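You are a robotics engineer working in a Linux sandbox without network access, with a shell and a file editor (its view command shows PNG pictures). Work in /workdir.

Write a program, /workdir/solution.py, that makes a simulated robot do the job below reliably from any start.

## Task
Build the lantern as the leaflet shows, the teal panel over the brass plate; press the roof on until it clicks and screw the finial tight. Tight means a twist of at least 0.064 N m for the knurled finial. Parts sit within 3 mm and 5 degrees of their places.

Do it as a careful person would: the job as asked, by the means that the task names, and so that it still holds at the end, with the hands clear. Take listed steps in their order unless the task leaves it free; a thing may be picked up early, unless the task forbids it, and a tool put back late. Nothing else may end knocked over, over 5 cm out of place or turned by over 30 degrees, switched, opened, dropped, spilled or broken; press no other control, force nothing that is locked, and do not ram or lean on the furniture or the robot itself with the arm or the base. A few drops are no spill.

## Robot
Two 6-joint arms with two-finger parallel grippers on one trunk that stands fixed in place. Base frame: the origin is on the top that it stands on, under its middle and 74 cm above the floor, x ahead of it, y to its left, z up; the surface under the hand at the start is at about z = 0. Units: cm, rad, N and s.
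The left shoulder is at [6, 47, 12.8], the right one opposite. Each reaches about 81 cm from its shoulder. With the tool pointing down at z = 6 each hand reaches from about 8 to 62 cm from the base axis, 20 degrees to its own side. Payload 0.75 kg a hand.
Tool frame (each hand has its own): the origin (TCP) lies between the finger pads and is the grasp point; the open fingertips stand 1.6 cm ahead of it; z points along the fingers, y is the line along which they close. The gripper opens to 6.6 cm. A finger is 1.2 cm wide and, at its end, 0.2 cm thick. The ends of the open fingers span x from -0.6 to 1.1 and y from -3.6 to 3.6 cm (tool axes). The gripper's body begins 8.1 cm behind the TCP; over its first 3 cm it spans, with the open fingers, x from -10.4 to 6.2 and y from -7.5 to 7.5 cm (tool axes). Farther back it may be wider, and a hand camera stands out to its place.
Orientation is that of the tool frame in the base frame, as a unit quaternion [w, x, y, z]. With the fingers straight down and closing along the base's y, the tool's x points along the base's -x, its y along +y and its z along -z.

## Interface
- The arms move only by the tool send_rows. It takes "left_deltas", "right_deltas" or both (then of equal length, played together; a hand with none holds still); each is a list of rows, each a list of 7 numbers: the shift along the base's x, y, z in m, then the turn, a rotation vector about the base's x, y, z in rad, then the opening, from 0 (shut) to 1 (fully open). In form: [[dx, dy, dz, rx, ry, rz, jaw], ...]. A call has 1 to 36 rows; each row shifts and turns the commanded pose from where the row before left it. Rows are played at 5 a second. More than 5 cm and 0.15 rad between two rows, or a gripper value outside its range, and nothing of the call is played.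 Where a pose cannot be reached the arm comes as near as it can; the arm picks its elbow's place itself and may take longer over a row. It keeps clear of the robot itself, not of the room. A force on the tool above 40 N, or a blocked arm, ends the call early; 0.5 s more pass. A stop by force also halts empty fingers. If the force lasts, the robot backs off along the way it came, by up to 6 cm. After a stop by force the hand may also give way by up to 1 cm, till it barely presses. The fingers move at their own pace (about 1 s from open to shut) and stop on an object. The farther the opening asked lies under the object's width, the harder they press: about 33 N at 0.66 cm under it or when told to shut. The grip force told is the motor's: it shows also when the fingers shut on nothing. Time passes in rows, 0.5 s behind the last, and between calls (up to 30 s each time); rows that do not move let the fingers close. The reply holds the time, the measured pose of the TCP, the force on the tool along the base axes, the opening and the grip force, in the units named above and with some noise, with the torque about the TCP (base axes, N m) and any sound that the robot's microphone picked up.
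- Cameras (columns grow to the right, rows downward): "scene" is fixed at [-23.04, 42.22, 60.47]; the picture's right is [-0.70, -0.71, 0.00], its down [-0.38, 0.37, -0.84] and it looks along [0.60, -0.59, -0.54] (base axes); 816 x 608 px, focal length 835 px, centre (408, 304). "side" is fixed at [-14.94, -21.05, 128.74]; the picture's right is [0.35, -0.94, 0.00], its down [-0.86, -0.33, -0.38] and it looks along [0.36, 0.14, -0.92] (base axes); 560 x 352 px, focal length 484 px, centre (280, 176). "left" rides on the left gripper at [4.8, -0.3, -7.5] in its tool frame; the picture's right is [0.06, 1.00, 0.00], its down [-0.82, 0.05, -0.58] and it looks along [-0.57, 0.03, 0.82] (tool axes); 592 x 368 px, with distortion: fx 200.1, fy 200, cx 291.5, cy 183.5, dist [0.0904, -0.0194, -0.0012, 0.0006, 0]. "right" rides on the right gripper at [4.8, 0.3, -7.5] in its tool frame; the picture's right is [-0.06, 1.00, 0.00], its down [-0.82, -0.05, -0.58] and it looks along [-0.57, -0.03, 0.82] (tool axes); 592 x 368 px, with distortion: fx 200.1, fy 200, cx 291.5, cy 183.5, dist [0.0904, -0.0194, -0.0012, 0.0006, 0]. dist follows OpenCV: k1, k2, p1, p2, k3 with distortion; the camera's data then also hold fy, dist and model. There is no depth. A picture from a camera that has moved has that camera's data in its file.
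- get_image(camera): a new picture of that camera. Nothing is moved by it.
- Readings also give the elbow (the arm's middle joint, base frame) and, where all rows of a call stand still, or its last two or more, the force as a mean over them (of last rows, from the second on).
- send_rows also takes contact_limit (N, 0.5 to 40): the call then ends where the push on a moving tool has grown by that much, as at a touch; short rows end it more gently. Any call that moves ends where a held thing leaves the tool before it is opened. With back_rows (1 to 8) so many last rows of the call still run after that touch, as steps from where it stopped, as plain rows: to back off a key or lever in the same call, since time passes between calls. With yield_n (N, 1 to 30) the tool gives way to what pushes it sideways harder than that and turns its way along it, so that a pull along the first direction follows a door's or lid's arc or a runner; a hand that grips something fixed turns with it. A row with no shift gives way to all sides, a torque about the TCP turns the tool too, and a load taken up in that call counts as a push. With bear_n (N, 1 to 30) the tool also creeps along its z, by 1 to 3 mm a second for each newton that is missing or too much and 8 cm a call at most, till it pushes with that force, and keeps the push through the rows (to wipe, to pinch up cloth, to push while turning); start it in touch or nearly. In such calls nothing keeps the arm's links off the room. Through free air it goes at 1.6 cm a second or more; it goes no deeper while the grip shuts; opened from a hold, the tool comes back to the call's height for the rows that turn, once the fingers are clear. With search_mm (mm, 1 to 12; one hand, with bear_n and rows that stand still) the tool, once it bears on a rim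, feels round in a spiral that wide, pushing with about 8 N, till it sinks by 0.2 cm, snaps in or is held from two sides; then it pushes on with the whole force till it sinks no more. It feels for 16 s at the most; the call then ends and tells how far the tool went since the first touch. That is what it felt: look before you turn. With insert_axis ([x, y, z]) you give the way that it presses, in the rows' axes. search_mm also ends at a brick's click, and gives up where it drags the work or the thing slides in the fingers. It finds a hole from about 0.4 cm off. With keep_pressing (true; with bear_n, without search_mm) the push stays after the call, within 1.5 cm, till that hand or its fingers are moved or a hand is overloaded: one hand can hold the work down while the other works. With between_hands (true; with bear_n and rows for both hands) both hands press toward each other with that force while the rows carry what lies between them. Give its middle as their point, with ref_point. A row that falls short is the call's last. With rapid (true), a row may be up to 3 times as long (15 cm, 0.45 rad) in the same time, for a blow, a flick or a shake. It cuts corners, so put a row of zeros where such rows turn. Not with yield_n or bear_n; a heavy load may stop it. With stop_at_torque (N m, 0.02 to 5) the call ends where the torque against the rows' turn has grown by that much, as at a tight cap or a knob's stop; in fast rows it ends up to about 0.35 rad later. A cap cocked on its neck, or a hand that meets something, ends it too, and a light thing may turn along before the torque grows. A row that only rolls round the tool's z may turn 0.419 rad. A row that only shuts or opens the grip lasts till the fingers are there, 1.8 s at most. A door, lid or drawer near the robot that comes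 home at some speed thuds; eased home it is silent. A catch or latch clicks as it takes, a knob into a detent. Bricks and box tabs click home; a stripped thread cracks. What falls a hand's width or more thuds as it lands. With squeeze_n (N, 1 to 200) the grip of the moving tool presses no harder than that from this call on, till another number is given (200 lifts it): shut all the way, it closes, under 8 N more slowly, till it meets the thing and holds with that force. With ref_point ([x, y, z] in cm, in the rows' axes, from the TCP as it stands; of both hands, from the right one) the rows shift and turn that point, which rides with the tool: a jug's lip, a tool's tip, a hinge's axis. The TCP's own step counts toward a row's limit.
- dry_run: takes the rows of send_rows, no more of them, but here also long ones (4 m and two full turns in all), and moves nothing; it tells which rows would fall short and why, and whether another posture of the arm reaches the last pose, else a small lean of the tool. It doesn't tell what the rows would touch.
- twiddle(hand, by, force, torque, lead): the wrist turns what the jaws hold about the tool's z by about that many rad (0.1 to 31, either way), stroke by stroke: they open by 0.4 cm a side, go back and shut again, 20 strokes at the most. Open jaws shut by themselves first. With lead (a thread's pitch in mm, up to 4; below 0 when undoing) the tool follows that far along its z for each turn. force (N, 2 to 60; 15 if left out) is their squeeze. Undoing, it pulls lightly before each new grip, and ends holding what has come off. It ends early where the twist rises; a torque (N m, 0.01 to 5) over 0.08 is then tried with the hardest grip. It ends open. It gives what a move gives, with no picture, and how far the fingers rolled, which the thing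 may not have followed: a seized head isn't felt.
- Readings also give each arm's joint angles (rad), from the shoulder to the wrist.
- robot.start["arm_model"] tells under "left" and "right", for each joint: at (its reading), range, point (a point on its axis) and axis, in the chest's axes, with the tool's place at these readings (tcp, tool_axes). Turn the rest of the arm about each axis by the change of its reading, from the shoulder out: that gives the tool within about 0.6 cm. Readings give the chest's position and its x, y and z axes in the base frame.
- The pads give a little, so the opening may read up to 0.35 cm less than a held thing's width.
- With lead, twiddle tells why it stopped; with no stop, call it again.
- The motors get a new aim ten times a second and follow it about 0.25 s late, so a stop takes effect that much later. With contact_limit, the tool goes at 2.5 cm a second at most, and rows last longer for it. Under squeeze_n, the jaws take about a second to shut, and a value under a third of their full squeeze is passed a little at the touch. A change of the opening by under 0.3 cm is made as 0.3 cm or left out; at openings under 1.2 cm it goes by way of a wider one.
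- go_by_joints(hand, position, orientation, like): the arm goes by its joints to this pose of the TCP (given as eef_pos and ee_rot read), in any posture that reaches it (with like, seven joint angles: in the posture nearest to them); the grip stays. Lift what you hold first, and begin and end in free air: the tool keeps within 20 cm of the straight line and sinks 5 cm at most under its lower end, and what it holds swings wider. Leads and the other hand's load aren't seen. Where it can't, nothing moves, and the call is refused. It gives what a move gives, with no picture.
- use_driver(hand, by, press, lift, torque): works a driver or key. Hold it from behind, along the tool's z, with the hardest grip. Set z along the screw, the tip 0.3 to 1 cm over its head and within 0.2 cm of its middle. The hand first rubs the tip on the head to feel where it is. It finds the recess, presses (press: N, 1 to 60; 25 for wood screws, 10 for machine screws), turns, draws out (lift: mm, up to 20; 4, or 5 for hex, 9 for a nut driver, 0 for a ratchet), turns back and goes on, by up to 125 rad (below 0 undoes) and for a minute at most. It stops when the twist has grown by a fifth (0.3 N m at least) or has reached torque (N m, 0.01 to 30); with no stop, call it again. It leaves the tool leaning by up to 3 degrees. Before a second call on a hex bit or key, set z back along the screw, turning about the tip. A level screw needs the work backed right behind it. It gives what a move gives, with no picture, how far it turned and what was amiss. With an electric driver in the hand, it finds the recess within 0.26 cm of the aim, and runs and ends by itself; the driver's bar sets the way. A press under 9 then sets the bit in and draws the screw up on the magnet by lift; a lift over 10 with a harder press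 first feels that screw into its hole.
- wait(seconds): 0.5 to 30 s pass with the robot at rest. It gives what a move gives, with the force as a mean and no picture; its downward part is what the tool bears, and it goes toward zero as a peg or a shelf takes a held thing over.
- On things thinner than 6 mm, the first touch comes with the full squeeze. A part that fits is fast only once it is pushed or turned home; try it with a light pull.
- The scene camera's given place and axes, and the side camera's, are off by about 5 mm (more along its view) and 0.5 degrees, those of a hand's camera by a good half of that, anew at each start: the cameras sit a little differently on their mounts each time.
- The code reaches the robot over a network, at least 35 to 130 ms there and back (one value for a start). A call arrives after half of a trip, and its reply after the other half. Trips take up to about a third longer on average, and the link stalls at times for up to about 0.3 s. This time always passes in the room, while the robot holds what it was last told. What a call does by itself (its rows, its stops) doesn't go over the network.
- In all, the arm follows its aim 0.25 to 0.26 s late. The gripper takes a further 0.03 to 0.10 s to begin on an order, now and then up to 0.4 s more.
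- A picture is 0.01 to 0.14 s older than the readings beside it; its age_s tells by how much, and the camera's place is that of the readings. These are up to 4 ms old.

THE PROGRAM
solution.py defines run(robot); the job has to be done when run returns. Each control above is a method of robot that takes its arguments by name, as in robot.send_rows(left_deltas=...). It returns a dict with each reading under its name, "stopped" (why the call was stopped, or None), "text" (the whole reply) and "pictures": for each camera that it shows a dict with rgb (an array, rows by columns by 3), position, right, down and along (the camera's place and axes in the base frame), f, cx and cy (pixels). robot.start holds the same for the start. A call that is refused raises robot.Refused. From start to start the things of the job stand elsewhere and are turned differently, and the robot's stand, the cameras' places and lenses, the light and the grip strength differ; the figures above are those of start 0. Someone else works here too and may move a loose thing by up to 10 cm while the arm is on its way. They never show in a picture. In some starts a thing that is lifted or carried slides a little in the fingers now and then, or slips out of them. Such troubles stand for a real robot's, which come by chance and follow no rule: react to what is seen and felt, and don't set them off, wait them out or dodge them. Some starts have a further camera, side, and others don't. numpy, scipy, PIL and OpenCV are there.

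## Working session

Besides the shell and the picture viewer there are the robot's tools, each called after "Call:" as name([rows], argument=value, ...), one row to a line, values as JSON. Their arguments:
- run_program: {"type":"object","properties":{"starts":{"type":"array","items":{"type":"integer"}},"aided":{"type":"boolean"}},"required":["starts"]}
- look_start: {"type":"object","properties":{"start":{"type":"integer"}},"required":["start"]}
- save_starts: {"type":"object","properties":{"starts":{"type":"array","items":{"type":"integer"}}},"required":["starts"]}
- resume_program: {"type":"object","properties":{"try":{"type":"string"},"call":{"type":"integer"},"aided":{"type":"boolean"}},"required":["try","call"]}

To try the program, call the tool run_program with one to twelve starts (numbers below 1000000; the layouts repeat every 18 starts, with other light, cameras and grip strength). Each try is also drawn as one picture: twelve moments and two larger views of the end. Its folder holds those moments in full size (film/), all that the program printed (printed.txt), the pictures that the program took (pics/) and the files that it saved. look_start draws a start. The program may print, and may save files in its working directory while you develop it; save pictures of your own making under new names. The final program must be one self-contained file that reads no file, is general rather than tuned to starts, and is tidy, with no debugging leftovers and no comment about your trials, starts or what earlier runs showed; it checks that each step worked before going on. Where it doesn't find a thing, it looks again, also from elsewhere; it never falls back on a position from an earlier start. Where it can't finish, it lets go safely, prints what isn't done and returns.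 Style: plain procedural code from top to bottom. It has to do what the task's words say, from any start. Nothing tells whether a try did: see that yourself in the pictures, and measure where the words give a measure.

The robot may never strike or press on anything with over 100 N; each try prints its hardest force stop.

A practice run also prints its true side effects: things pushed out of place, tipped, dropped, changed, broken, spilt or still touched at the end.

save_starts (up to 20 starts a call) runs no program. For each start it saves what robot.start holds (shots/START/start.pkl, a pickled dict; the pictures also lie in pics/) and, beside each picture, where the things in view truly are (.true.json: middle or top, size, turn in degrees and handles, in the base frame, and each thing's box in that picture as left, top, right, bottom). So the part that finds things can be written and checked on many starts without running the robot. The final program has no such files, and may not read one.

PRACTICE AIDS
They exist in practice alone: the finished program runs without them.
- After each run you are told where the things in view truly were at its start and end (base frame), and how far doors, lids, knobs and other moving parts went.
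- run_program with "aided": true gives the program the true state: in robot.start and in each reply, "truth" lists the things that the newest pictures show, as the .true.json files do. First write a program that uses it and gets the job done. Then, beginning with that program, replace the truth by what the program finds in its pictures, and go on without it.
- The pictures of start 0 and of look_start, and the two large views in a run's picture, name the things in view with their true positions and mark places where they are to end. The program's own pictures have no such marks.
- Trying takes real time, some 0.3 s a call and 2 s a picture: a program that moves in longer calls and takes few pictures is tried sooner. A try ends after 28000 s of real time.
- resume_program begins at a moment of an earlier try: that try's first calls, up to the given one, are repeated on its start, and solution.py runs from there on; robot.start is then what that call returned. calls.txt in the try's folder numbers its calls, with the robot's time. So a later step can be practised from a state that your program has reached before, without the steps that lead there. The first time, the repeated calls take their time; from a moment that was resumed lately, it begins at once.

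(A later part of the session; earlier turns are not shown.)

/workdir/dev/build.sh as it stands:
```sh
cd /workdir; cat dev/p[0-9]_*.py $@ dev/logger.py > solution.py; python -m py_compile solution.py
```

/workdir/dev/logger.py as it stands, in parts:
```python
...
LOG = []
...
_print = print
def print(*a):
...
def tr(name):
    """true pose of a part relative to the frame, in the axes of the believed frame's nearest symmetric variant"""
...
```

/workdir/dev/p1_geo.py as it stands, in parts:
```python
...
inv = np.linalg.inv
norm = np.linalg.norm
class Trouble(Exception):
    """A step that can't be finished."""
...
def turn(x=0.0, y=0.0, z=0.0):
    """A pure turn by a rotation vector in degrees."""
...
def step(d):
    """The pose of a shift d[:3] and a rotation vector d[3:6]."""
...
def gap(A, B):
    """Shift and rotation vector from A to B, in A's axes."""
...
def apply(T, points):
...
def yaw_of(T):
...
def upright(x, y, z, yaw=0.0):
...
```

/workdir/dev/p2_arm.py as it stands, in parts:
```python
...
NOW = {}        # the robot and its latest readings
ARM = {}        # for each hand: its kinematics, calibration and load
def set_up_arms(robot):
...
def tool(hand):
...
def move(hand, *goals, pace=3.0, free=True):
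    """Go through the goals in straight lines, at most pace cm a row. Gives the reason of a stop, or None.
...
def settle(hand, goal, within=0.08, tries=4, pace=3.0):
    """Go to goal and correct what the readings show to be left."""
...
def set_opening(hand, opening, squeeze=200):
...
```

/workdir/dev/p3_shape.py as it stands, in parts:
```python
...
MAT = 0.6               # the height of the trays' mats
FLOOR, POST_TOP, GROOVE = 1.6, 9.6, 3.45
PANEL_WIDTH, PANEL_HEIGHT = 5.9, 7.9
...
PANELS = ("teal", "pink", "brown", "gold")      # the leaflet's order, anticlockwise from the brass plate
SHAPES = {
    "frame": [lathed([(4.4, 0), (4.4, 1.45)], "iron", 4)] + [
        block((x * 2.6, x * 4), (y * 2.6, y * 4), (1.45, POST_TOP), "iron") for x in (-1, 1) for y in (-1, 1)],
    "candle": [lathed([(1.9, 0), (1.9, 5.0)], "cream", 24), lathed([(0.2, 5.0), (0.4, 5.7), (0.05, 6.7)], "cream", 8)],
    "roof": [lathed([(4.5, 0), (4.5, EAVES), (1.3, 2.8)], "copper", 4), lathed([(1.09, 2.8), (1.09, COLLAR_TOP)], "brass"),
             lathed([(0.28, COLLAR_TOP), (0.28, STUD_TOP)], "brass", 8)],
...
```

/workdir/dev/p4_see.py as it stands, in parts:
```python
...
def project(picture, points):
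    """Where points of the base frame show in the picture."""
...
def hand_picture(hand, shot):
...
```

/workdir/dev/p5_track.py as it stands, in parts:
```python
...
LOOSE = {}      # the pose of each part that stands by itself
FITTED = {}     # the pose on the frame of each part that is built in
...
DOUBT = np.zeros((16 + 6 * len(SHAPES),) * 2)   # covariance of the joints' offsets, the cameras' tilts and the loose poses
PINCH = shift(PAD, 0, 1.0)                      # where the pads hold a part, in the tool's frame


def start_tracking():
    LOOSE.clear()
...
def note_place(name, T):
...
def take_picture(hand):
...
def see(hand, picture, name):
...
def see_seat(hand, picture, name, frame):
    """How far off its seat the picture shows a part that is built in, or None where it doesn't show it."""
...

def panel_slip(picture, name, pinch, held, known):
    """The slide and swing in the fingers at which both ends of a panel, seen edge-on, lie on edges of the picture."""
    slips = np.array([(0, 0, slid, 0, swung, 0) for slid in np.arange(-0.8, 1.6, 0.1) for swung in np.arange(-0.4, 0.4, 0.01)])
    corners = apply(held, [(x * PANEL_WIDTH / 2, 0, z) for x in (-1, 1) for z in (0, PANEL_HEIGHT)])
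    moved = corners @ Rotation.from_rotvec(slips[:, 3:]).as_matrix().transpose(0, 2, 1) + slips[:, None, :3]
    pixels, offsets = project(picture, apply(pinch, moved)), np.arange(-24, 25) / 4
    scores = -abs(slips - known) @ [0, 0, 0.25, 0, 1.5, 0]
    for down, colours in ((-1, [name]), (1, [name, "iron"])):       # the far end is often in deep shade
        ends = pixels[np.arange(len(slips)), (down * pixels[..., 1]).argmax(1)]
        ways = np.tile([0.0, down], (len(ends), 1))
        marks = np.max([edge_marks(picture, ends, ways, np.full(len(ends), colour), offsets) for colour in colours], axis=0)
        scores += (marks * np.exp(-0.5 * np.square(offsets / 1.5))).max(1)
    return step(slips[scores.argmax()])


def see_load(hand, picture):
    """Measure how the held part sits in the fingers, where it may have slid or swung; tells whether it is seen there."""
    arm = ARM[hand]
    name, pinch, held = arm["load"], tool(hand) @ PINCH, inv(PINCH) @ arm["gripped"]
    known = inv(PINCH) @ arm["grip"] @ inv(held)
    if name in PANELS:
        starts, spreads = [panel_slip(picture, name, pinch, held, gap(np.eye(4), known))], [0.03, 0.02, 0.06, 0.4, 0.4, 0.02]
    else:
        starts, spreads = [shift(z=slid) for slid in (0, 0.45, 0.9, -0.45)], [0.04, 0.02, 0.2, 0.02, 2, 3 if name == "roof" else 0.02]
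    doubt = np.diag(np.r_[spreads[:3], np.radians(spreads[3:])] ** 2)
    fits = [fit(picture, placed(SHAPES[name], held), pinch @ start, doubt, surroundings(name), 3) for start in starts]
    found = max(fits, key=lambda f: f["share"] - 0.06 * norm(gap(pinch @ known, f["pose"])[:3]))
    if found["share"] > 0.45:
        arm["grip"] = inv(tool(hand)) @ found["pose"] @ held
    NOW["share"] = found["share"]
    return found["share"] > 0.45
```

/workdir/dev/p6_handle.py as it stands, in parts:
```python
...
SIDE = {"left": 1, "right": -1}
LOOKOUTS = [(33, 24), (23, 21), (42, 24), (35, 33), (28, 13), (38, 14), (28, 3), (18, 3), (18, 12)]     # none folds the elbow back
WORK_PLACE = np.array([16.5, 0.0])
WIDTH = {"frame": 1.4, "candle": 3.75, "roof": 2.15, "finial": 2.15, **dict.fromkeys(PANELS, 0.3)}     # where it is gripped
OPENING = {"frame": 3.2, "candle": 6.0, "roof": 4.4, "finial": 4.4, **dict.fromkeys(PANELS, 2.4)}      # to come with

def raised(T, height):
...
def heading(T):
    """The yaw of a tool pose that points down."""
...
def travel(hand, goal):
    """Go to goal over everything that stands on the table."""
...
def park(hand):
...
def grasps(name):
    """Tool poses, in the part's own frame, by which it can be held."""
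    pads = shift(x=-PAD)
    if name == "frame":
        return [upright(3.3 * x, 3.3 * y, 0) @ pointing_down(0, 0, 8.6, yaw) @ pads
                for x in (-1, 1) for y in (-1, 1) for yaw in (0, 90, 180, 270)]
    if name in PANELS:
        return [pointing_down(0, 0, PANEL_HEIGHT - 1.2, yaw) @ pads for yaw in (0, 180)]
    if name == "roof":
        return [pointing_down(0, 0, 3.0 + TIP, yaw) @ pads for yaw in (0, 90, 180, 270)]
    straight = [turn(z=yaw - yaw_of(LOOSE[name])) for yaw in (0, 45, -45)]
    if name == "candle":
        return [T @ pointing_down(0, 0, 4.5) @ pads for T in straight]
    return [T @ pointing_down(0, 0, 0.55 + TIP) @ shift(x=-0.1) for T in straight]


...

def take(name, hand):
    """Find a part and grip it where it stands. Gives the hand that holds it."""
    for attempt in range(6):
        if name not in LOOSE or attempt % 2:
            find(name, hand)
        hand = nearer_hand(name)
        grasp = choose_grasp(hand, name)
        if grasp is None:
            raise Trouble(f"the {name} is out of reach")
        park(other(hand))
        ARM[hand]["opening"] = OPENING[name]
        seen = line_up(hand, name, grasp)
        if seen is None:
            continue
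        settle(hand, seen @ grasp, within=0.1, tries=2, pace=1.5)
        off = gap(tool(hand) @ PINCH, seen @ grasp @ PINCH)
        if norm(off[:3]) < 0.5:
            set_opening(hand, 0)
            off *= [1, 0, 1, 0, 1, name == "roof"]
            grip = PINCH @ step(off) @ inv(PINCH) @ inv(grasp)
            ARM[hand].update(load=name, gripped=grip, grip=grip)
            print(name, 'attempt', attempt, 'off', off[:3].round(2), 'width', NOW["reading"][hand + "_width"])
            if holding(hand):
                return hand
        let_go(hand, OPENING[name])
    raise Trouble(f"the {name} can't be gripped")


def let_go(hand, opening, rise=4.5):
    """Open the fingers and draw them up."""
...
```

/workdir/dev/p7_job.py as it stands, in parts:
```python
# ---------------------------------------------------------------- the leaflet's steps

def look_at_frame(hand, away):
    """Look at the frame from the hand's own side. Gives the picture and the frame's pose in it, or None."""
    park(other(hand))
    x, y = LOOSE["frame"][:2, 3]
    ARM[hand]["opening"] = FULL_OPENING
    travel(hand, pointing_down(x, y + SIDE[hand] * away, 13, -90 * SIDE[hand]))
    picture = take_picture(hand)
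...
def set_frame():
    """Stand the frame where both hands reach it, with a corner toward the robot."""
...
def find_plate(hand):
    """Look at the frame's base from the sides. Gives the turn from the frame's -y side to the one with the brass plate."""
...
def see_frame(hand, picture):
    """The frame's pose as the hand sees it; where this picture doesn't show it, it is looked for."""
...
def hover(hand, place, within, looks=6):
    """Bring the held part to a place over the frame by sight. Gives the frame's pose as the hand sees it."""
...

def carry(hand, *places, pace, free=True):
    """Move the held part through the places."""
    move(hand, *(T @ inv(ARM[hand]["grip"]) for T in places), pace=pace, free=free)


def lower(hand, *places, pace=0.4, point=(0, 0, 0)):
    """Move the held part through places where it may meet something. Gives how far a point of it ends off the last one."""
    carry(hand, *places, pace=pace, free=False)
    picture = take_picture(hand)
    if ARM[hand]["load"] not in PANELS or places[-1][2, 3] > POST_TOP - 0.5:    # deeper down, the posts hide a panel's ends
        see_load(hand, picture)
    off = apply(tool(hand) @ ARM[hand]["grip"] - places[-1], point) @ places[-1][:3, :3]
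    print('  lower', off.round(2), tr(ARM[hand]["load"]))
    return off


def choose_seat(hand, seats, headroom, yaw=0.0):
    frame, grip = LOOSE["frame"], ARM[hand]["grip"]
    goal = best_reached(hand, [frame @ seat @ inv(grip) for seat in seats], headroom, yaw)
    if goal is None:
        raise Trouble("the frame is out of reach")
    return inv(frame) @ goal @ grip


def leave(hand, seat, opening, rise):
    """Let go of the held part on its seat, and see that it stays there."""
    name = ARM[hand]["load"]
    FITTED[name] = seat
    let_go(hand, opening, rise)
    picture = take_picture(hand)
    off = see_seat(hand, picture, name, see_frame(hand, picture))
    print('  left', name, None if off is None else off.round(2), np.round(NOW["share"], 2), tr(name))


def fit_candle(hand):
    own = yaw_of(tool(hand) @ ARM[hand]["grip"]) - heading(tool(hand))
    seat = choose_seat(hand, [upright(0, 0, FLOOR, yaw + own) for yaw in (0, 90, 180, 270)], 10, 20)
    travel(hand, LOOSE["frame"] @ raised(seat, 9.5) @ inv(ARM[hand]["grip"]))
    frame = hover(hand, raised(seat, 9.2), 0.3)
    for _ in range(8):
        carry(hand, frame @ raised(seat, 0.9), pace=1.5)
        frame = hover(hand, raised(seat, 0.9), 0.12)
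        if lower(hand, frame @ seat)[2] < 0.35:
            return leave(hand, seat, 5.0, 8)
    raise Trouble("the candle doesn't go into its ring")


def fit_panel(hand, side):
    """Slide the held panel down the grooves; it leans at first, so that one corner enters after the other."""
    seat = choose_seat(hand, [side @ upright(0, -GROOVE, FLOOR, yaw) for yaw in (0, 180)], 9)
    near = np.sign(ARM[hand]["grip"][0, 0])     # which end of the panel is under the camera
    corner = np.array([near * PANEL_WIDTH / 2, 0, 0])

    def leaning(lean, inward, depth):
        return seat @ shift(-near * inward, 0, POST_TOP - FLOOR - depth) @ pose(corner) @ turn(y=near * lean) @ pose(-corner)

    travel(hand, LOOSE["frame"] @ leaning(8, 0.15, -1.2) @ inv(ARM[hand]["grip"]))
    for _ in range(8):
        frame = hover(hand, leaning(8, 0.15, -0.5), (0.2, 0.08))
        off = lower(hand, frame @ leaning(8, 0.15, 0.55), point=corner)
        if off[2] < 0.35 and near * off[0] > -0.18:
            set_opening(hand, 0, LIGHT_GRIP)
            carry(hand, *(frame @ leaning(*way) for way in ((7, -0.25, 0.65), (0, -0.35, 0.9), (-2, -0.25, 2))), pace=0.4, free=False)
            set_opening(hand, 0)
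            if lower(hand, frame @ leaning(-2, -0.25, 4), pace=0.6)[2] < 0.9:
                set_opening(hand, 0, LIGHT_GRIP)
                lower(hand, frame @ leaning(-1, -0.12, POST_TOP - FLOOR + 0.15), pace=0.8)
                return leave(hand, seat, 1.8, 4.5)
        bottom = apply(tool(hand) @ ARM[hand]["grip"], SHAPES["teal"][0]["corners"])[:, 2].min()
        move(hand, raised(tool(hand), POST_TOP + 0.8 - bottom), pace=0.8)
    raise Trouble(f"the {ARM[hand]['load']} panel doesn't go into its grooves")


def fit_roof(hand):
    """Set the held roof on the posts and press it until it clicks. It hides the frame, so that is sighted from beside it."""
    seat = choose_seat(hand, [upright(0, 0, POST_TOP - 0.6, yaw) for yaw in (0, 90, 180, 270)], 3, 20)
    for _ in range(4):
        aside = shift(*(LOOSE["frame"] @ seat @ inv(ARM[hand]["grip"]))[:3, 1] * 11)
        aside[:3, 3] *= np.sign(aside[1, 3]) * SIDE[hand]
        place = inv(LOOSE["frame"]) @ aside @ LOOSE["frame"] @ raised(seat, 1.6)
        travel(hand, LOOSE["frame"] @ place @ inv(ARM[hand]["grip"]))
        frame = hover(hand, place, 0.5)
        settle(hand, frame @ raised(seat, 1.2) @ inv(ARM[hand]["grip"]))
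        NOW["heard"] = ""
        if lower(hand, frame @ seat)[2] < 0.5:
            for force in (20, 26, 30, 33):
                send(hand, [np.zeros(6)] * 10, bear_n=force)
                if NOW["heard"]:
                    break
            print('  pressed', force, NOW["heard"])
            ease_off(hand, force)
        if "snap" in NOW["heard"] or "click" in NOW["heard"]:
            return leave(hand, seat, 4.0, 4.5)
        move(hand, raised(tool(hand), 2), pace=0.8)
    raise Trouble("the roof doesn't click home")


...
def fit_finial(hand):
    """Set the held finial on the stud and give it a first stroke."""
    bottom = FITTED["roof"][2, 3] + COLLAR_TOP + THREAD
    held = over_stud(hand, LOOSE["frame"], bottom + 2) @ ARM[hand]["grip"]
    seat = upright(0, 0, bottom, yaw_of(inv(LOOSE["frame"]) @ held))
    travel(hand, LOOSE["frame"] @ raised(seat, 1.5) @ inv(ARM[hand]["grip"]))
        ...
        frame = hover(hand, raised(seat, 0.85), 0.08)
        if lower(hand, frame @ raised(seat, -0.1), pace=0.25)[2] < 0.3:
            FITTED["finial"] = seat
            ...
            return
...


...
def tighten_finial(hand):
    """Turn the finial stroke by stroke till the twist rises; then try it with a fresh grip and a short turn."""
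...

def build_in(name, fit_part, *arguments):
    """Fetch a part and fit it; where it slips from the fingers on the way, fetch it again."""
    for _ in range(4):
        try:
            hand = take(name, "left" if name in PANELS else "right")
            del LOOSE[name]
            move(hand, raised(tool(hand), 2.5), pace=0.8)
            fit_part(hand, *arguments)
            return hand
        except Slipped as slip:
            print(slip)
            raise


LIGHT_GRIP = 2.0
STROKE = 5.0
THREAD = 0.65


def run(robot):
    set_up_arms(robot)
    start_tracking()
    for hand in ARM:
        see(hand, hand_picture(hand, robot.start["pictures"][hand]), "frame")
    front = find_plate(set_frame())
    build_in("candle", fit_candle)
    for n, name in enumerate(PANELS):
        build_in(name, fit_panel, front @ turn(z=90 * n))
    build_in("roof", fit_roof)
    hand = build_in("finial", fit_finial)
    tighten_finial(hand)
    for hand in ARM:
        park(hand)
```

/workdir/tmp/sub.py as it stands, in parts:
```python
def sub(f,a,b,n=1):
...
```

```bash
cd /workdir; cat dev/lg.py dev/resume.py tmp/e1.py tmp/sub.py
```

```text
# helpers to load practice logs
import pickle,glob,sys,types,numpy as np,cv2
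np.set_printoptions(precision=2,suppress=True,linewidth=220)
def rundir(n,s=None):
    if n<0: return sorted(glob.glob('/workdir/runs/*'))[n]
    return sorted(glob.glob('/workdir/runs/%03d_start%s'%(n,'*' if s is None else s)))[0]
def load(n,s=None):
    L=pickle.load(open(rundir(n,s)+'/log.pkl','rb'));last=L[0]['r']
    for e in L:
        if e['kind']=='get_image':
            for c,p in e['r']['pictures'].items(): p['rgb']=cv2.imdecode(p['rgb'],-1); e['c']=c; e['p']=p
            e['reading']=last
        elif 'r' in e and 't' in e['r']: last=e['r']
    return L
class Fake:
    def __init__(s,start): s.start=start
def src(*names):
    return ''.join(open('/workdir/dev/'+n).read() for n in names)
def grid(ims,cols,out):
    h=max(i.shape[0] for i in ims);w=max(i.shape[1] for i in ims)
    M=np.zeros((h*((len(ims)+cols-1)//cols),w*cols,3),np.uint8)
    for k,i in enumerate(ims): M[k//cols*h:k//cols*h+i.shape[0],k%cols*w:k%cols*w+i.shape[1]]=i if i.ndim==3 else i[...,None]
    cv2.imwrite(out,M[...,::-1])
def restore(G,e):
    """put the program's state as it was before the call of entry e"""
    import copy
    st=copy.deepcopy(e['state'])
    for k in ('ARM','LOOSE','FITTED'): G[k].clear(); G[k].update(st[k])
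    G['DOUBT'][:]=st['DOUBT']
    G['NOW']['reading']=e['reading']
def entry(L,n): return next(e for e in L if e.get('n')==n)
# usage: resume.py run start call experiment.py : builds solution.py that goes on after that call; experiment defines exp(robot)
import sys,base64,os; sys.path.insert(0,'/workdir/dev')
from lg import *
L=load(int(sys.argv[1]),sys.argv[2]); n=int(sys.argv[3])
st=entry(L,n+1)['state']
last=[e['r'] for e in L if e.get('n',0)<=n and 'r' in e and 't' in e['r']][-1]
last={k:v for k,v in last.items() if k not in('pictures','truth')}
blob=base64.b64encode(pickle.dumps((st,last))).decode()
open('/workdir/tmp/res_part.py','w').write(open(sys.argv[4]).read()+'''
def run(robot):
    import pickle,base64
    st,last=pickle.loads(base64.b64decode(%r))
    for k in ('ARM','LOOSE','FITTED'): globals()[k].update(st[k])
    DOUBT[:]=st['DOUBT']; NOW.update(st.get('NOW',{})); NOW.update(robot=robot,reading=robot.start if 't' in robot.start else last)
    exp(robot)
'''%blob)
os.system('sh /workdir/dev/build.sh tmp/res_part.py')
def exp(robot):
    hand='left'; NOW['heard']=''
    held=inv(LOOSE['frame'])@tool(hand)@ARM[hand]['grip']
    seats=[turn(z=90*k)@upright(0,-GROOVE,FLOOR,y) for k in range(4) for y in (0,180)]
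    seat=min(seats,key=lambda S: norm((S-held)[:2,3])+abs(wrap(yaw_of(S)-yaw_of(held)))/10)
    near=np.sign(ARM[hand]["grip"][0,0]); corner=np.array([near*PANEL_WIDTH/2,0,0])
    def leaning(lean,inward,depth):
        return seat@shift(-near*inward,0,POST_TOP-FLOOR-depth)@pose(corner)@turn(y=near*lean)@pose(-corner)
    def go(frame,*W,pace=0.4):
        carry(hand,*[frame@leaning(*w) for w in W],pace=pace,free=False)
        P=take_picture(hand); G=frame@leaning(*W[-1])
        offs=[apply(tool(hand)@ARM[hand]["grip"]-G,p)@G[:3,:3]*[near,1,1] for p in (corner,-corner)]
        f=fit(P,solids_of('frame'),frame,spread(.3,.3,.2,3,3),surroundings('frame'),6)
        top=apply(inv(frame@seat)@f['pose']@seat,corner+[0,0,8])-corner-[0,0,8]; g=gap(frame@seat,f['pose']@seat)
        print('   ',W[-1],'near',offs[0].round(2),'far z %.2f'%offs[1][2],'| frame',(top*[near,1,1]).round(2),np.degrees(g[3:]).round(1),tr(ARM[hand]['load']).split('F')[0])
        return offs
    for sq in VARIANTS:
        frame=hover(hand,leaning(8,0.15,-0.5),(0.2,0.08))
        offs=go(frame,(8,0.15,0.55))
        if offs[0][2]<0.35 and offs[0][0]>-0.18:
            print('variant',sq)
            send(hand,[np.zeros(6)]*3,squeeze_n=sq)
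            for w in ((7,-0.25,0.55),(0,-0.35,0.7),(-2,-0.25,1.6)): go(frame,w)
            send(hand,[np.zeros(6)]*3,squeeze_n=200)
        bottom=apply(tool(hand)@ARM[hand]["grip"],SHAPES["teal"][0]["corners"])[:,2].min()
        move(hand,raised(tool(hand),POST_TOP+0.8-bottom),pace=0.8)
VARIANTS=(4,2,1,1)
def sub(f,a,b,n=1):
    s=open('/workdir/dev/'+f).read(); assert s.count(a)>=1,(f,a); open('/workdir/dev/'+f,'w').write(s.replace(a,b) if n==0 else s.replace(a,b,n))
```

View /workdir/start0/pics/000_scene.png

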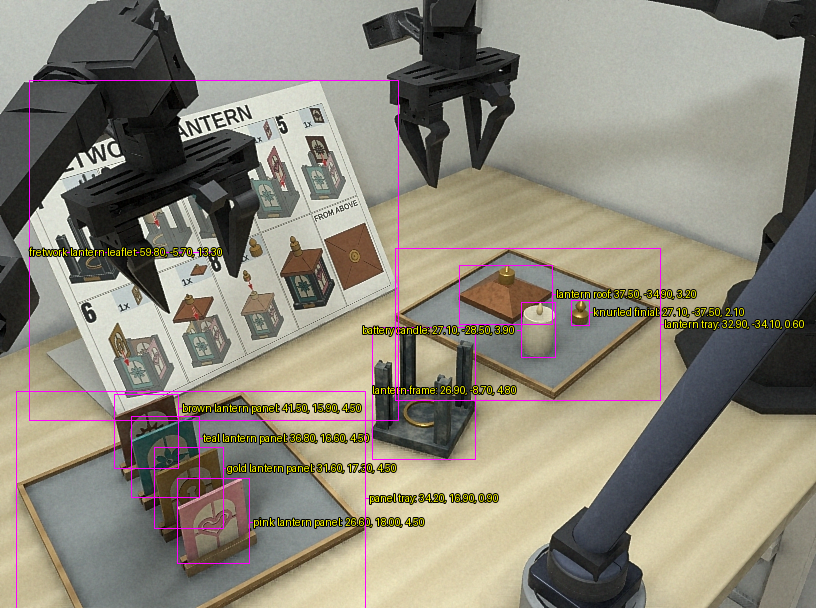

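```bash
cd /workdir; for s in 11 13 14 15; do echo == $s; grep -A30 '^[0-9 ]* finial attempt' runs/029_start$s/dbg.txt | grep -v stroke | grep -v call | head -11 | cut -c1-130; done; echo; grep -A14 'brown attempt' runs/029_start16/dbg.txt | cut -c1-150; cat tmp/t7.py
```

```text
== 11
215 finial attempt 0 off [ 0.01 -0.    0.02] width 2.08
225   hover 3 True [ 0.04  0.03 -0.23] grip [ 0.11 -0.    2.23] T(-0.00 0.14) z14.6 y4 t0 F[17.1, 0.4] 134 t0
227   lower [0.1  0.01 0.44] T(-0.00 0.28) z14.2 y4 t0 F[17.1, 0.4] 134 t0
239   hover 5 True [ 0.06 -0.09  0.09] grip [ 0.12 -0.    2.23] T(0.14 0.14) z14.9 y4 t0 F[17.1, 0.4] 134 t0
241   lower [ 0.13 -0.17  0.38] T(0.21 0.22) z14.2 y4 t0 F[17.1, 0.4] 134 t0
249   hover 3 True [0.08 0.   0.19] grip [ 0.11 -0.    2.23] T(0.07 0.21) z15.0 y4 t1 F[17.1, 0.4] 134 t0
251   lower [-0.04  0.07  0.06] T(0.00 -0.00) z13.9 y4 t0 F[17.1, 0.4] 134 t0
253   first T(0.00 -0.00) z13.8 y-10 t0 F[17.1, 0.4] 134 t0
259   regrip 1 z 13.71 [1.   0.73] T(0.07 0.07) z13.8 y-10 t0 F[17.0, 0.1] 134 t0
273   regrip 4 z 13.66 [0.93 0.73] T(-0.02 0.14) z13.8 y-22 t0 F[17.0, 0.4] 126 t0
281   regrip 1 z 13.64 [0.95 0.73] T(-0.00 0.00) z13.7 y-39 t0 F[16.9, 0.4] 127 t0
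== 13
215 finial attempt 0 off [ 0.05 -0.    0.1 ] width 2.1
220   hover 1 True [ 0.03 -0.02 -0.2 ] grip [ 0.15 -0.    2.22] T(-0.00 -0.00) z14.7 y-3 t1 F[17.0, -0.5] 134 t0
222   lower [ 0.04 -0.02 -0.01] T(0.00 0.00) z13.9 y-3 t0 F[16.9, -0.5] 134 t0
224   first T(0.07 -0.07) z13.9 y-16 t1 F[16.8, -0.5] 132 t1
234   regrip 3 z 13.79 [0.95 0.74] T(-0.00 0.14) z13.8 y-17 t0 F[16.7, -0.6] 133 t0
244   regrip 2 z 13.67 [0.97 0.72] T(-0.07 0.07) z13.8 y-32 t0 F[16.6, -0.8] 132 t0
256   regrip 3 z 13.59 [0.93 0.72] T(-0.01 0.14) z13.7 y44 t0 F[16.6, -0.7] 131 t0
268   regrip 3 z 13.52 [0.99 0.73] T(-0.00 0.00) z13.6 y28 t0 F[16.5, -0.7] 131 t0
282   regrip 4 z 13.45 [0.91 0.73] T(0.06 0.08) z13.5 y15 t0 F[16.6, -0.5] 128 t0
290   regrip 1 z 13.39 [0.88 0.71] T(0.06 0.08) z13.5 y3 t0 F[16.5, -0.4] 126 t0
300   regrip 2 z 13.29 [0.92 0.67] T(0.00 0.00) z13.4 y-14 t0 F[16.3, -0.4] 126 t0
== 14
224 finial attempt 0 off [-0.04 -0.    0.07] width 2.06
234   hover 3 True [ 0.03 -0.01  0.11] grip [ 0.05 -0.01  2.22] T(0.07 0.07) z14.8 y6 t1 F[16.6, 0.0] -134 t0
236   lower [ 0.08 -0.02  0.5 ] T(0.21 0.07) z14.2 y6 t1 F[16.6, 0.0] -134 t0
248   hover 5 True [ 0.01  0.05 -0.36] grip [0.07 0.   2.17] T(0.07 0.07) z14.3 y6 t1 F[16.6, 0.0] -134 t0
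250   lower [ 0.04 -0.06  0.58] T(0.21 0.07) z14.2 y6 t1 F[16.6, 0.0] -134 t0
262   hover 5 True [-0.14 -0.03 -0.08] grip [ 0.06 -0.    2.24] T(-0.07 0.07) z14.6 y6 t1 F[16.6, 0.0] -134 t0
264   lower [-0.1  -0.07  0.2 ] T(-0.07 0.07) z13.9 y6 t0 F[16.6, 0.0] -134 t0
266   first T(-0.07 0.07) z13.8 y-8 t0 F[16.6, 0.1] -134 t0
278   regrip 4 z 13.72 [0.98 0.72] T(0.01 0.14) z13.8 y-9 t0 F[16.4, 0.1] -132 t0
290   regrip 3 z 13.68 [1.   0.72] T(0.07 0.07) z13.8 y-24 t0 F[16.4, 0.1] -134 t0
298   regrip 1 z 13.59 [0.94 0.73] T(0.00 0.00) z13.7 y-38 t0 F[16.4, 0.2] -135 t0
== 15
224 finial attempt 1 off [0.08 0.   0.08] width 2.11
233   hover 3 True [0.04 0.04 0.21] grip [ 0.22 -0.02  2.12] T(-0.07 -0.07) z15.2 y-4 t1 F[16.3, 0.4] 133 t0
235   lower [-0.05  0.06  0.23] T(-0.06 -0.21) z14.2 y-4 t1 F[16.3, 0.4] 133 t0
237   first T(0.57 -0.12) z14.0 y-19 t8 F[16.3, 0.4] 133 t0
245   regrip 2 z 13.94 [0.94 0.72] T(-0.00 0.00) z13.9 y7 t0 F[16.2, 0.5] 133 t0
257   regrip 3 z 13.80 [0.89 0.7 ] T(0.07 0.07) z13.8 y-6 t0 F[16.2, 0.6] 133 t0
267   regrip 2 z 13.73 [0.85 0.68] T(0.07 0.07) z13.8 y-25 t0 F[16.1, 0.6] 134 t0
277   regrip 2 z 13.61 [0.81 0.69] T(-0.07 0.07) z13.7 y-43 t0 F[15.9, 0.3] 136 t0
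289   regrip 3 z 13.55 [0.95 0.73] T(-0.07 0.07) z13.6 y32 t0 F[15.8, 0.0] 138 t0
301   regrip 3 z 13.43 [0.94 0.7 ] T(0.00 -0.00) z13.5 y13 t0 F[15.8, 0.1] 136 t0
309   regrip 1 z 13.41 [0.81 0.73] T(0.00 0.14) z13.4 y-4 t0 F[15.8, 0.1] 137 t0

104 brown attempt 0 off [-0.    0.   -0.08] width 0.18
117   hover 5 True [-0.01 -0.01  0.05] grip [0.41 0.05 6.69] T(-0.49 3.53) z10.2 y0 t8 F[16.2, -0.3] -46 t0
119   lower [-0.03 -0.06  0.05] T(-0.49 3.53) z9.2 y0 t8 F[16.2, -0.3] -46 t0
124   lower [-0.3  -0.04  2.19] T(-0.16 3.40) z8.1 y-3 t18 F[16.5, -0.4] -43 t5
134   hover 4 True [-0.06  0.02 -0.06] grip [-1.75  0.05  5.78] T(-1.09 3.36) z10.9 y-1 t4 F[16.2, -0.1] -43 t0
136   lower [-0.07  0.06 -0.09] T(-1.02 3.29) z9.8 y0 t4 F[16.2, -0.1] -43 t0
141   lower [-0.49 -0.06  1.25] T(0.12 3.53) z7.0 y0 t35 F[15.9, 0.2] -43 t5
151   hover 4 True [-0.14  0.02  0.01] grip [-0.2   0.03  5.98] T(-0.80 3.49) z10.5 y0 t7 F[16.2, -0.1] -43 t0
153   lower [1.35 0.11 0.57] T(-0.94 3.36) z9.7 y0 t8 F[16.2, -0.1] -43 t0
161   hover 3 True [0.07 0.03 0.14] grip [1.23 0.06 5.89] T(-0.66 3.49) z10.5 y0 t7 F[16.2, -0.1] -43 t0
163   lower [-0.38 -0.05 -0.03] T(-0.52 3.48) z9.3 y0 t7 F[16.2, -0.1] -43 t0
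167   hover 1 True [-0.04 -0.06  0.08] grip [0.83 0.09 5.78] T(-0.52 3.48) z10.6 y0 t2 F[16.2, -0.1] -43 t0
169   lower [-0.07  0.02  0.08] T(-0.52 3.48) z9.6 y0 t3 F[16.2, -0.1] -43 t0
174   lower [-1.11 -0.1   1.71] T(0.83 3.51) z6.9 y0 t32 F[16.2, 0.0] -43 t0
178   hover 1 True [-0.08 -0.02 -0.07] grip [0.64 0.07 6.41] T(-0.72 3.56) z10.7 y0 t26 F[16.2, -0.1] -43 t0
import sys; sys.path.insert(0,'/workdir/dev')
from lg import *
exec(src('p1_geo.py','p2_arm.py','p3_shape.py','p4_see.py','p5_track.py','p6_handle.py'))
L=load(int(sys.argv[1]),sys.argv[2]); set_up_arms(Fake(L[0]['r']))
for n in range(int(sys.argv[3]),int(sys.argv[4])):
    e=entry(L,n)
    if e['kind']!='send_rows': continue
    restore(globals(),dict(e,reading=e['r'])); h='left'
    if not ARM[h]['load']: continue
    T=inv(LOOSE['frame'])@tool(h)@ARM[h]['grip']; r=e['r']
    t=[t for t in r.get('truth',[]) if ARM[h]['load'] in t['name'] or 'frame' in t['name']]
    print(n,e['where'][-4:-1],apply(T,[(2.95,0,0),(-2.95,0,0)]).ravel(),'F',r[h+'_contact_force'],r[h+'_width'],r[h+'_grasp_force'],[(x['centre'],x['yaw'],x['tilt']) for x in t])
```

```bash
cd /workdir; cat > tmp/ed.py <<'EOF'
exec(open('tmp/sub.py').read())
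sub('p5_track.py','''def panel_slip(picture, name, pinch, held, known):
    """The slide and swing in the fingers at which both ends of a panel, seen edge-on, lie on edges of the picture."""
    slips = np.array([(0, 0, slid, 0, swung, 0) for slid in np.arange(-0.8, 1.6, 0.1) for swung in np.arange(-0.4, 0.4, 0.01)])
    corners = apply(held, [(x * PANEL_WIDTH / 2, 0, z) for x in (-1, 1) for z in (0, PANEL_HEIGHT)])
    moved = corners @ Rotation.from_rotvec(slips[:, 3:]).as_matrix().transpose(0, 2, 1) + slips[:, None, :3]
    pixels, offsets = project(picture, apply(pinch, moved)), np.arange(-24, 25) / 4
    scores = -abs(slips - known) @ [0, 0, 0.25, 0, 1.5, 0]
''','''def panel_slip(hand, picture, slips):
    """Of these slips in the fingers, the one at which both ends of the held panel, seen edge-on, lie on edges of the picture."""
    arm = ARM[hand]
    name, held = arm["load"], inv(PINCH) @ arm["gripped"]
    corners = apply(held, [(x * PANEL_WIDTH / 2, 0, z) for x in (-1, 1) for z in (0, PANEL_HEIGHT)])
    moved = corners @ Rotation.from_rotvec(slips[:, 3:]).as_matrix().transpose(0, 2, 1) + slips[:, None, :3]
    pixels, offsets = project(picture, apply(tool(hand) @ PINCH, moved)), np.arange(-24, 25) / 4
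    scores = -abs(slips - slip_of(hand)) @ [0.15, 0, 0.25, 0, 1.5, 0]
''')
sub('p5_track.py','''def panel_slip(''','''def slip_of(hand):
    """How far the held part is known to have slid and swung in the fingers since it was gripped."""
    return gap(PINCH, ARM[hand]["grip"] @ inv(ARM[hand]["gripped"]) @ PINCH)


def panel_slip(''')
sub('p5_track.py','''    known = inv(PINCH) @ arm["grip"] @ inv(held)
    if name in PANELS:
        starts, spreads = [panel_slip(picture, name, pinch, held, gap(np.eye(4), known))], [0.03, 0.02, 0.06, 0.4, 0.4, 0.02]
''','''    if name in PANELS:
        starts, spreads = [panel_slip(hand, picture, SWINGS)], [0.03, 0.02, 0.06, 0.4, 0.4, 0.02]
''')
sub('p5_track.py','norm(gap(pinch @ known, f["pose"])[:3])','norm(gap(pinch, f["pose"])[:3] - slip_of(hand)[:3])')
sub('p5_track.py','''# where the pads hold a part, in the tool's frame
''','''# where the pads hold a part, in the tool's frame
SWINGS = np.array([(0, 0, slid, 0, swung, 0) for slid in np.arange(-1.2, 1.6, 0.1) for swung in np.arange(-0.5, 0.5, 0.01)])
SHIFTS = np.array([(along, 0, slid, 0, 0, 0) for slid in np.arange(-0.4, 0.5, 0.1) for along in np.arange(-2, 2, 0.04)])
''')
sub('p6_handle.py','''WORK_PLACE = np.array([16.5, 0.0])
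''','''WORK_PLACE = np.array([16.5, 0.0])
SPARE_PLACES = np.array([(14.0, 15.0), (13.0, 21.0)])       # on the bare table, on the hand's own side
''')
s=open('dev/p6_handle.py').read().rstrip('\n')+'''


def carry(hand, *places, pace, free=True):
    """Move the held part through the places."""
    move(hand, *(T @ inv(ARM[hand]["grip"]) for T in places), pace=pace, free=free)


def stand_aside(hand):
    """Carry the held part to a free place and lower it onto the table there."""
    x, y = max(SPARE_PLACES * (1, SIDE[hand]), key=lambda place: min(norm(T[:2, 3] - place) for T in LOOSE.values()))
    place = upright(x, y, 0, yaw_of(tool(hand) @ ARM[hand]["grip"]) - heading(tool(hand)) - 90 * SIDE[hand])
    travel(hand, raised(place, 2) @ inv(ARM[hand]["grip"]))
    carry(hand, raised(place, -0.3), pace=0.6, free=False)


def square_panel(hand):
    """Stand the held panel on the table between loose fingers, so that it rights itself, and grip it anew."""
    arm, name = ARM[hand], ARM[hand]["load"]
    grasp = min(grasps(name), key=lambda G: norm(gap(inv(arm["grip"]), G)[3:]))
    stand_aside(hand)
    for _ in range(3):
        held = tool(hand) @ arm["grip"]
        standing = upright(*held[:2, 3], 0, yaw_of(held))
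        arm["load"] = None
        set_opening(hand, 1.3)
        settle(hand, standing @ grasp, within=0.15, tries=2, pace=0.8)
        set_opening(hand, 0)
        grip = grip_from(hand, name, standing, grasp)
        arm.update(load=name, gripped=grip, grip=grip)
        slip = panel_slip(hand, take_picture(hand), SHIFTS)
        arm["gripped"] = arm["grip"] = PINCH @ slip @ inv(PINCH) @ grip
        print('  squared', slip[:3, 3].round(2), arm["grip"][:3, 3].round(2), 'believed', apply(tool(hand) @ arm["grip"], (0, 0, 3.95)), [(t['centre'], t['tilt']) for t in LOG[-1]['r'].get('truth', []) if name in t['name']])
        if abs(slip[0, 3]) < 0.3:
            break


'''
open('dev/p6_handle.py','w').write(s)
sub('p6_handle.py','''        off = gap(tool(hand) @ PINCH, seen @ grasp @ PINCH)
        if norm(off[:3]) < 0.5:
            set_opening(hand, 0)
            off *= [1, 0, 1, 0, 1, name == "roof"]
            grip = PINCH @ step(off) @ inv(PINCH) @ inv(grasp)
            ARM[hand].update(load=name, gripped=grip, grip=grip)
''','''        off = gap(tool(hand), seen @ grasp)
        if norm(off[:3]) < 0.5:
            grip = grip_from(hand, name, seen, grasp)
            set_opening(hand, 0)
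            ARM[hand].update(load=name, gripped=grip, grip=grip)
''')
sub('p6_handle.py','''def take(name, hand):''','''def grip_from(hand, name, T, grasp):
    """The pose in the tool's frame of a part at T, once the fingers have shut from where they are and centred it."""
    off = gap(tool(hand) @ PINCH, T @ grasp @ PINCH) * [1, 0, 1, 0, 1, name == "roof"]
    return PINCH @ step(off) @ inv(PINCH) @ inv(grasp)


def take(name, hand):''')
sub('p7_job.py','''def carry(hand, *places, pace, free=True):
    """Move the held part through the places."""
    move(hand, *(T @ inv(ARM[hand]["grip"]) for T in places), pace=pace, free=free)


''','')
sub('p7_job.py','''    """Let go of the held part on its seat, and see that it stays there."""
    name = ARM[hand]["load"]
    FITTED[name] = seat
    let_go(hand, opening, rise)
    picture = take_picture(hand)
    off = see_seat(hand, picture, name, see_frame(hand, picture))
    print('  left', name, None if off is None else off.round(2), np.round(NOW["share"], 2), tr(name))
''','''    """Let go of the held part and tell whether it is then seen on its seat; where it isn't, it is gripped again."""
    arm, name = ARM[hand], ARM[hand]["load"]
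    FITTED[name] = seat
    let_go(hand, opening, rise)
    for _ in range(2):
        picture = take_picture(hand)
        frame = see_frame(hand, picture)
        off = see_seat(hand, picture, name, frame)
        print('  left', name, None if off is None else off.round(2), np.round(NOW["share"], 2), tr(name))
        if off is not None and abs(off).max() < 0.28:
            return True
        move(hand, raised(frame @ seat @ inv(arm["gripped"]), rise + 1.5))
    del FITTED[name]
    settle(hand, frame @ seat @ inv(arm["gripped"]), within=0.15, tries=2, pace=1.0)
    set_opening(hand, 0)
    arm.update(load=name, grip=arm["gripped"])
    return False
''')
sub('p7_job.py','''        if lower(hand, frame @ seat)[2] < 0.35:
            return leave(hand, seat, 5.0, 8)
''','''        if lower(hand, frame @ seat)[2] < 0.35 and leave(hand, seat, 5.0, 8):
            return
''')
s=open('dev/p7_job.py').read()
a=s.index('''    travel(hand, LOOSE["frame"] @ leaning(8, 0.15, -1.2)'''); b=s.index('''    raise Trouble(f"the {ARM[hand]['load']} panel doesn't''')
s=s[:a]+'''    for _ in range(10):
        travel(hand, LOOSE["frame"] @ leaning(8, 0.15, -1.0) @ inv(ARM[hand]["grip"]))
        frame = hover(hand, leaning(8, 0.15, -0.5), (0.2, 0.08))
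        crooked = abs(slip_of(hand)[4]) > 0.17 or slip_of(hand)[2] > 1.0
        if not crooked:
            off = lower(hand, frame @ leaning(8, 0.15, 0.2), frame @ leaning(8, 0.07, 0.55), point=corner)
            if off[2] < 0.35 and near * off[0] > -0.15:
                set_opening(hand, 0, LIGHT_GRIP)
                carry(hand, *(frame @ leaning(*way) for way in ((7, -0.25, 0.65), (0, -0.35, 0.9), (-2, -0.25, 2))), pace=0.4, free=False)
                set_opening(hand, 0)
                crooked = True      # unless it goes home
                if lower(hand, frame @ leaning(-2, -0.25, 4), pace=0.6)[2] < 0.9:
                    set_opening(hand, 0, LIGHT_GRIP)
                    carry(hand, frame @ leaning(-1, -0.12, POST_TOP - FLOOR + 0.15), pace=0.8, free=False)
                    if leave(hand, seat, 1.8, 4.5):
                        return
        if crooked:
            bottom = apply(tool(hand) @ ARM[hand]["grip"], SHAPES["teal"][0]["corners"])[:, 2].min()
            move(hand, raised(tool(hand), max(0.5, POST_TOP + 1.5 - bottom)), pace=0.8)
            see_load(hand, take_picture(hand))
            square_panel(hand)
'''+s[b:]
open('dev/p7_job.py','w').write(s)
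sub('p7_job.py','''            return leave(hand, seat, 4.0, 4.5)
''','''            FITTED["roof"] = seat
            return let_go(hand, 4.0)
''')
sub('p7_job.py','pace=0.25)[2] < 0.3:','pace=0.25)[2] < 0.27:')
s=open('dev/p7_job.py').read()
a=s.index('def build_in(')
s=s[:a]+'''def build_in(name, fit_part, *arguments):
    """Fetch a part and fit it; where it slips from the fingers on the way, fetch it again. Gives the hand that did it."""
    for _ in range(4):
        hand = take(name, "left" if name in PANELS else "right")
        del LOOSE[name]
        try:
            move(hand, raised(tool(hand), 2.5), pace=0.8)
            fit_part(hand, *arguments)
            return hand
        except Slipped as slip:
            print(slip)
            note_slip(hand, name)
    raise Trouble(f"the {name} keeps slipping")


def note_slip(hand, name):
    """Forget the load, and note that it's to be looked for under the hand."""
    held = tool(hand) @ ARM[hand]["grip"]
    note_place(name, upright(*held[:2, 3], MAT, yaw_of(held)))
    take_picture(hand)
    let_go(hand, OPENING[name])


def clear_hands():
    """Set down what the hands still hold, open them and draw them back."""
    for hand, arm in ARM.items():
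        try:
            if arm["load"]:
                stand_aside(hand)
        except (Trouble, NOW["robot"].Refused) as trouble:
            print(f"The {arm['load']} isn't set down: {trouble}.")
        try:
            if arm["opening"] == 0:
                let_go(hand, OPENING[arm["load"] or "finial"])
            park(hand)
        except (Trouble, NOW["robot"].Refused) as trouble:
            print(f"The {hand} hand isn't drawn back: {trouble}.")


def run(robot):
    set_up_arms(robot)
    start_tracking()
    try:
        for hand in ARM:
            see(hand, hand_picture(hand, robot.start["pictures"][hand]), "frame")
        front = find_plate(set_frame())
        build_in("candle", fit_candle)
        for n, name in enumerate(PANELS):
            build_in(name, fit_panel, front @ turn(z=90 * n))
        build_in("roof", fit_roof)
        tighten_finial(build_in("finial", fit_finial))
        _print("The lantern is built.")
    except (Trouble, robot.Refused) as trouble:
        missing = [f"fitting the {name}" for name in ("candle", *PANELS, "roof", "finial") if name not in FITTED]
        _print(f"Stopped: {trouble}. Not done: {', '.join(missing + ['tightening the finial'])}.")
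    clear_hands()
'''
s=s.replace('''the leaflet's steps

''','''the leaflet's steps

LIGHT_GRIP = 2.0        # N: a panel can swivel in it, and so follows its grooves without pushing the frame about
STROKE = 5.0            # rad that the wrist turns the finial between two grips
THREAD = 0.65           # how high the finial stands over the roof's collar when it is just set on


''',1)
open('dev/p7_job.py','w').write(s)
EOF
python tmp/ed.py && sh dev/build.sh && cat > tmp/e2.py <<'EOF'
def exp(robot):
    hand='left'; NOW['heard']=''
    held=inv(LOOSE['frame'])@tool(hand)@ARM[hand]['grip']
    side=min([turn(z=90*k) for k in range(4)],key=lambda S: norm((S@upright(0,-GROOVE,FLOOR)-held)[:2,3]))
    bottom = apply(tool(hand) @ ARM[hand]["grip"], SHAPES["teal"][0]["corners"])[:, 2].min()
    move(hand, raised(tool(hand), max(0.5, POST_TOP + 1.5 - bottom)), pace=0.8)
    print(see_load(hand, take_picture(hand)), slip_of(hand), tr(ARM[hand]['load']))
    square_panel(hand)
    fit_panel(hand,side)
EOF
python dev/resume.py 29 16 124 tmp/e2.py
```

```text
(no output)
```

Call:
resume_program(try="029_start16", call=124, aided=true)

```text
start 16: the program ran to its end; ended at 233 s after 27 calls; force stops 0; side effects: none; picture: runs/030_start16/film.png
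truly, at the start (base frame, cm): lantern frame middle [30.1, -1.8, 4.8], turned -4.0 degrees; teal lantern panel middle [38.0, 21.5, 4.5], turned -90.0 degrees; pink lantern panel middle [27.7, 21.5, 4.5], turned -90.0 degrees; brown lantern panel middle [42.7, 21.4, 4.5], turned -90.0 degrees; gold lantern panel middle [32.7, 21.5, 4.5], turned -90.0 degrees; battery candle middle [26.7, -23.4, 3.9], turned -91.0 degrees; lantern roof middle [36.6, -30.6, 3.2], turned -91.0 degrees; knurled finial middle [26.1, -32.4, 2.1], turned -91.0 degrees; panel tray middle [35.4, 21.5, 0.9], turned -90.0 degrees; lantern tray middle [32.1, -29.5, 0.6], turned -91.0 degrees; fretwork lantern leaflet middle [60.4, -4.5, 13.3], turned -90.0 degrees; pink t-shirt middle [31.5, 50.7, 2.2], its own corners (two of the hem, then the upper outer ends) [[33.8, 45.7, 0.3], [30.9, 51.1, 0.2], [37.7, 54.0, 0.1], [20.0, 46.3, 0.2]], the middle of its top edge [28.0, 55.2, 0.2], 22% lying open
truly, at the end (base frame, cm): lantern frame middle [16.2, -0.1, 4.8], turned -43.0 degrees; teal lantern panel middle [13.9, -2.6, 5.6], turned -43.0 degrees; pink lantern panel middle [18.8, -2.4, 5.6], turned 47.0 degrees; brown lantern panel middle [18.6, 2.4, 5.6], turned -43.0 degrees; gold lantern panel middle [32.7, 21.5, 4.5], turned -90.0 degrees; battery candle middle [16.3, 0.0, 5.0], turned -50.0 degrees; lantern roof middle [36.6, -30.6, 3.2], turned -91.0 degrees; knurled finial middle [26.1, -32.4, 2.1], turned -91.0 degrees; lantern tray middle [32.1, -29.5, 0.6], turned -91.0 degrees; panel tray middle [35.4, 21.5, 0.9], turned -90.0 degrees; fretwork lantern leaflet middle [60.4, -4.5, 13.3], turned -90.0 degrees
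real 31 s, cpu 3 s
```

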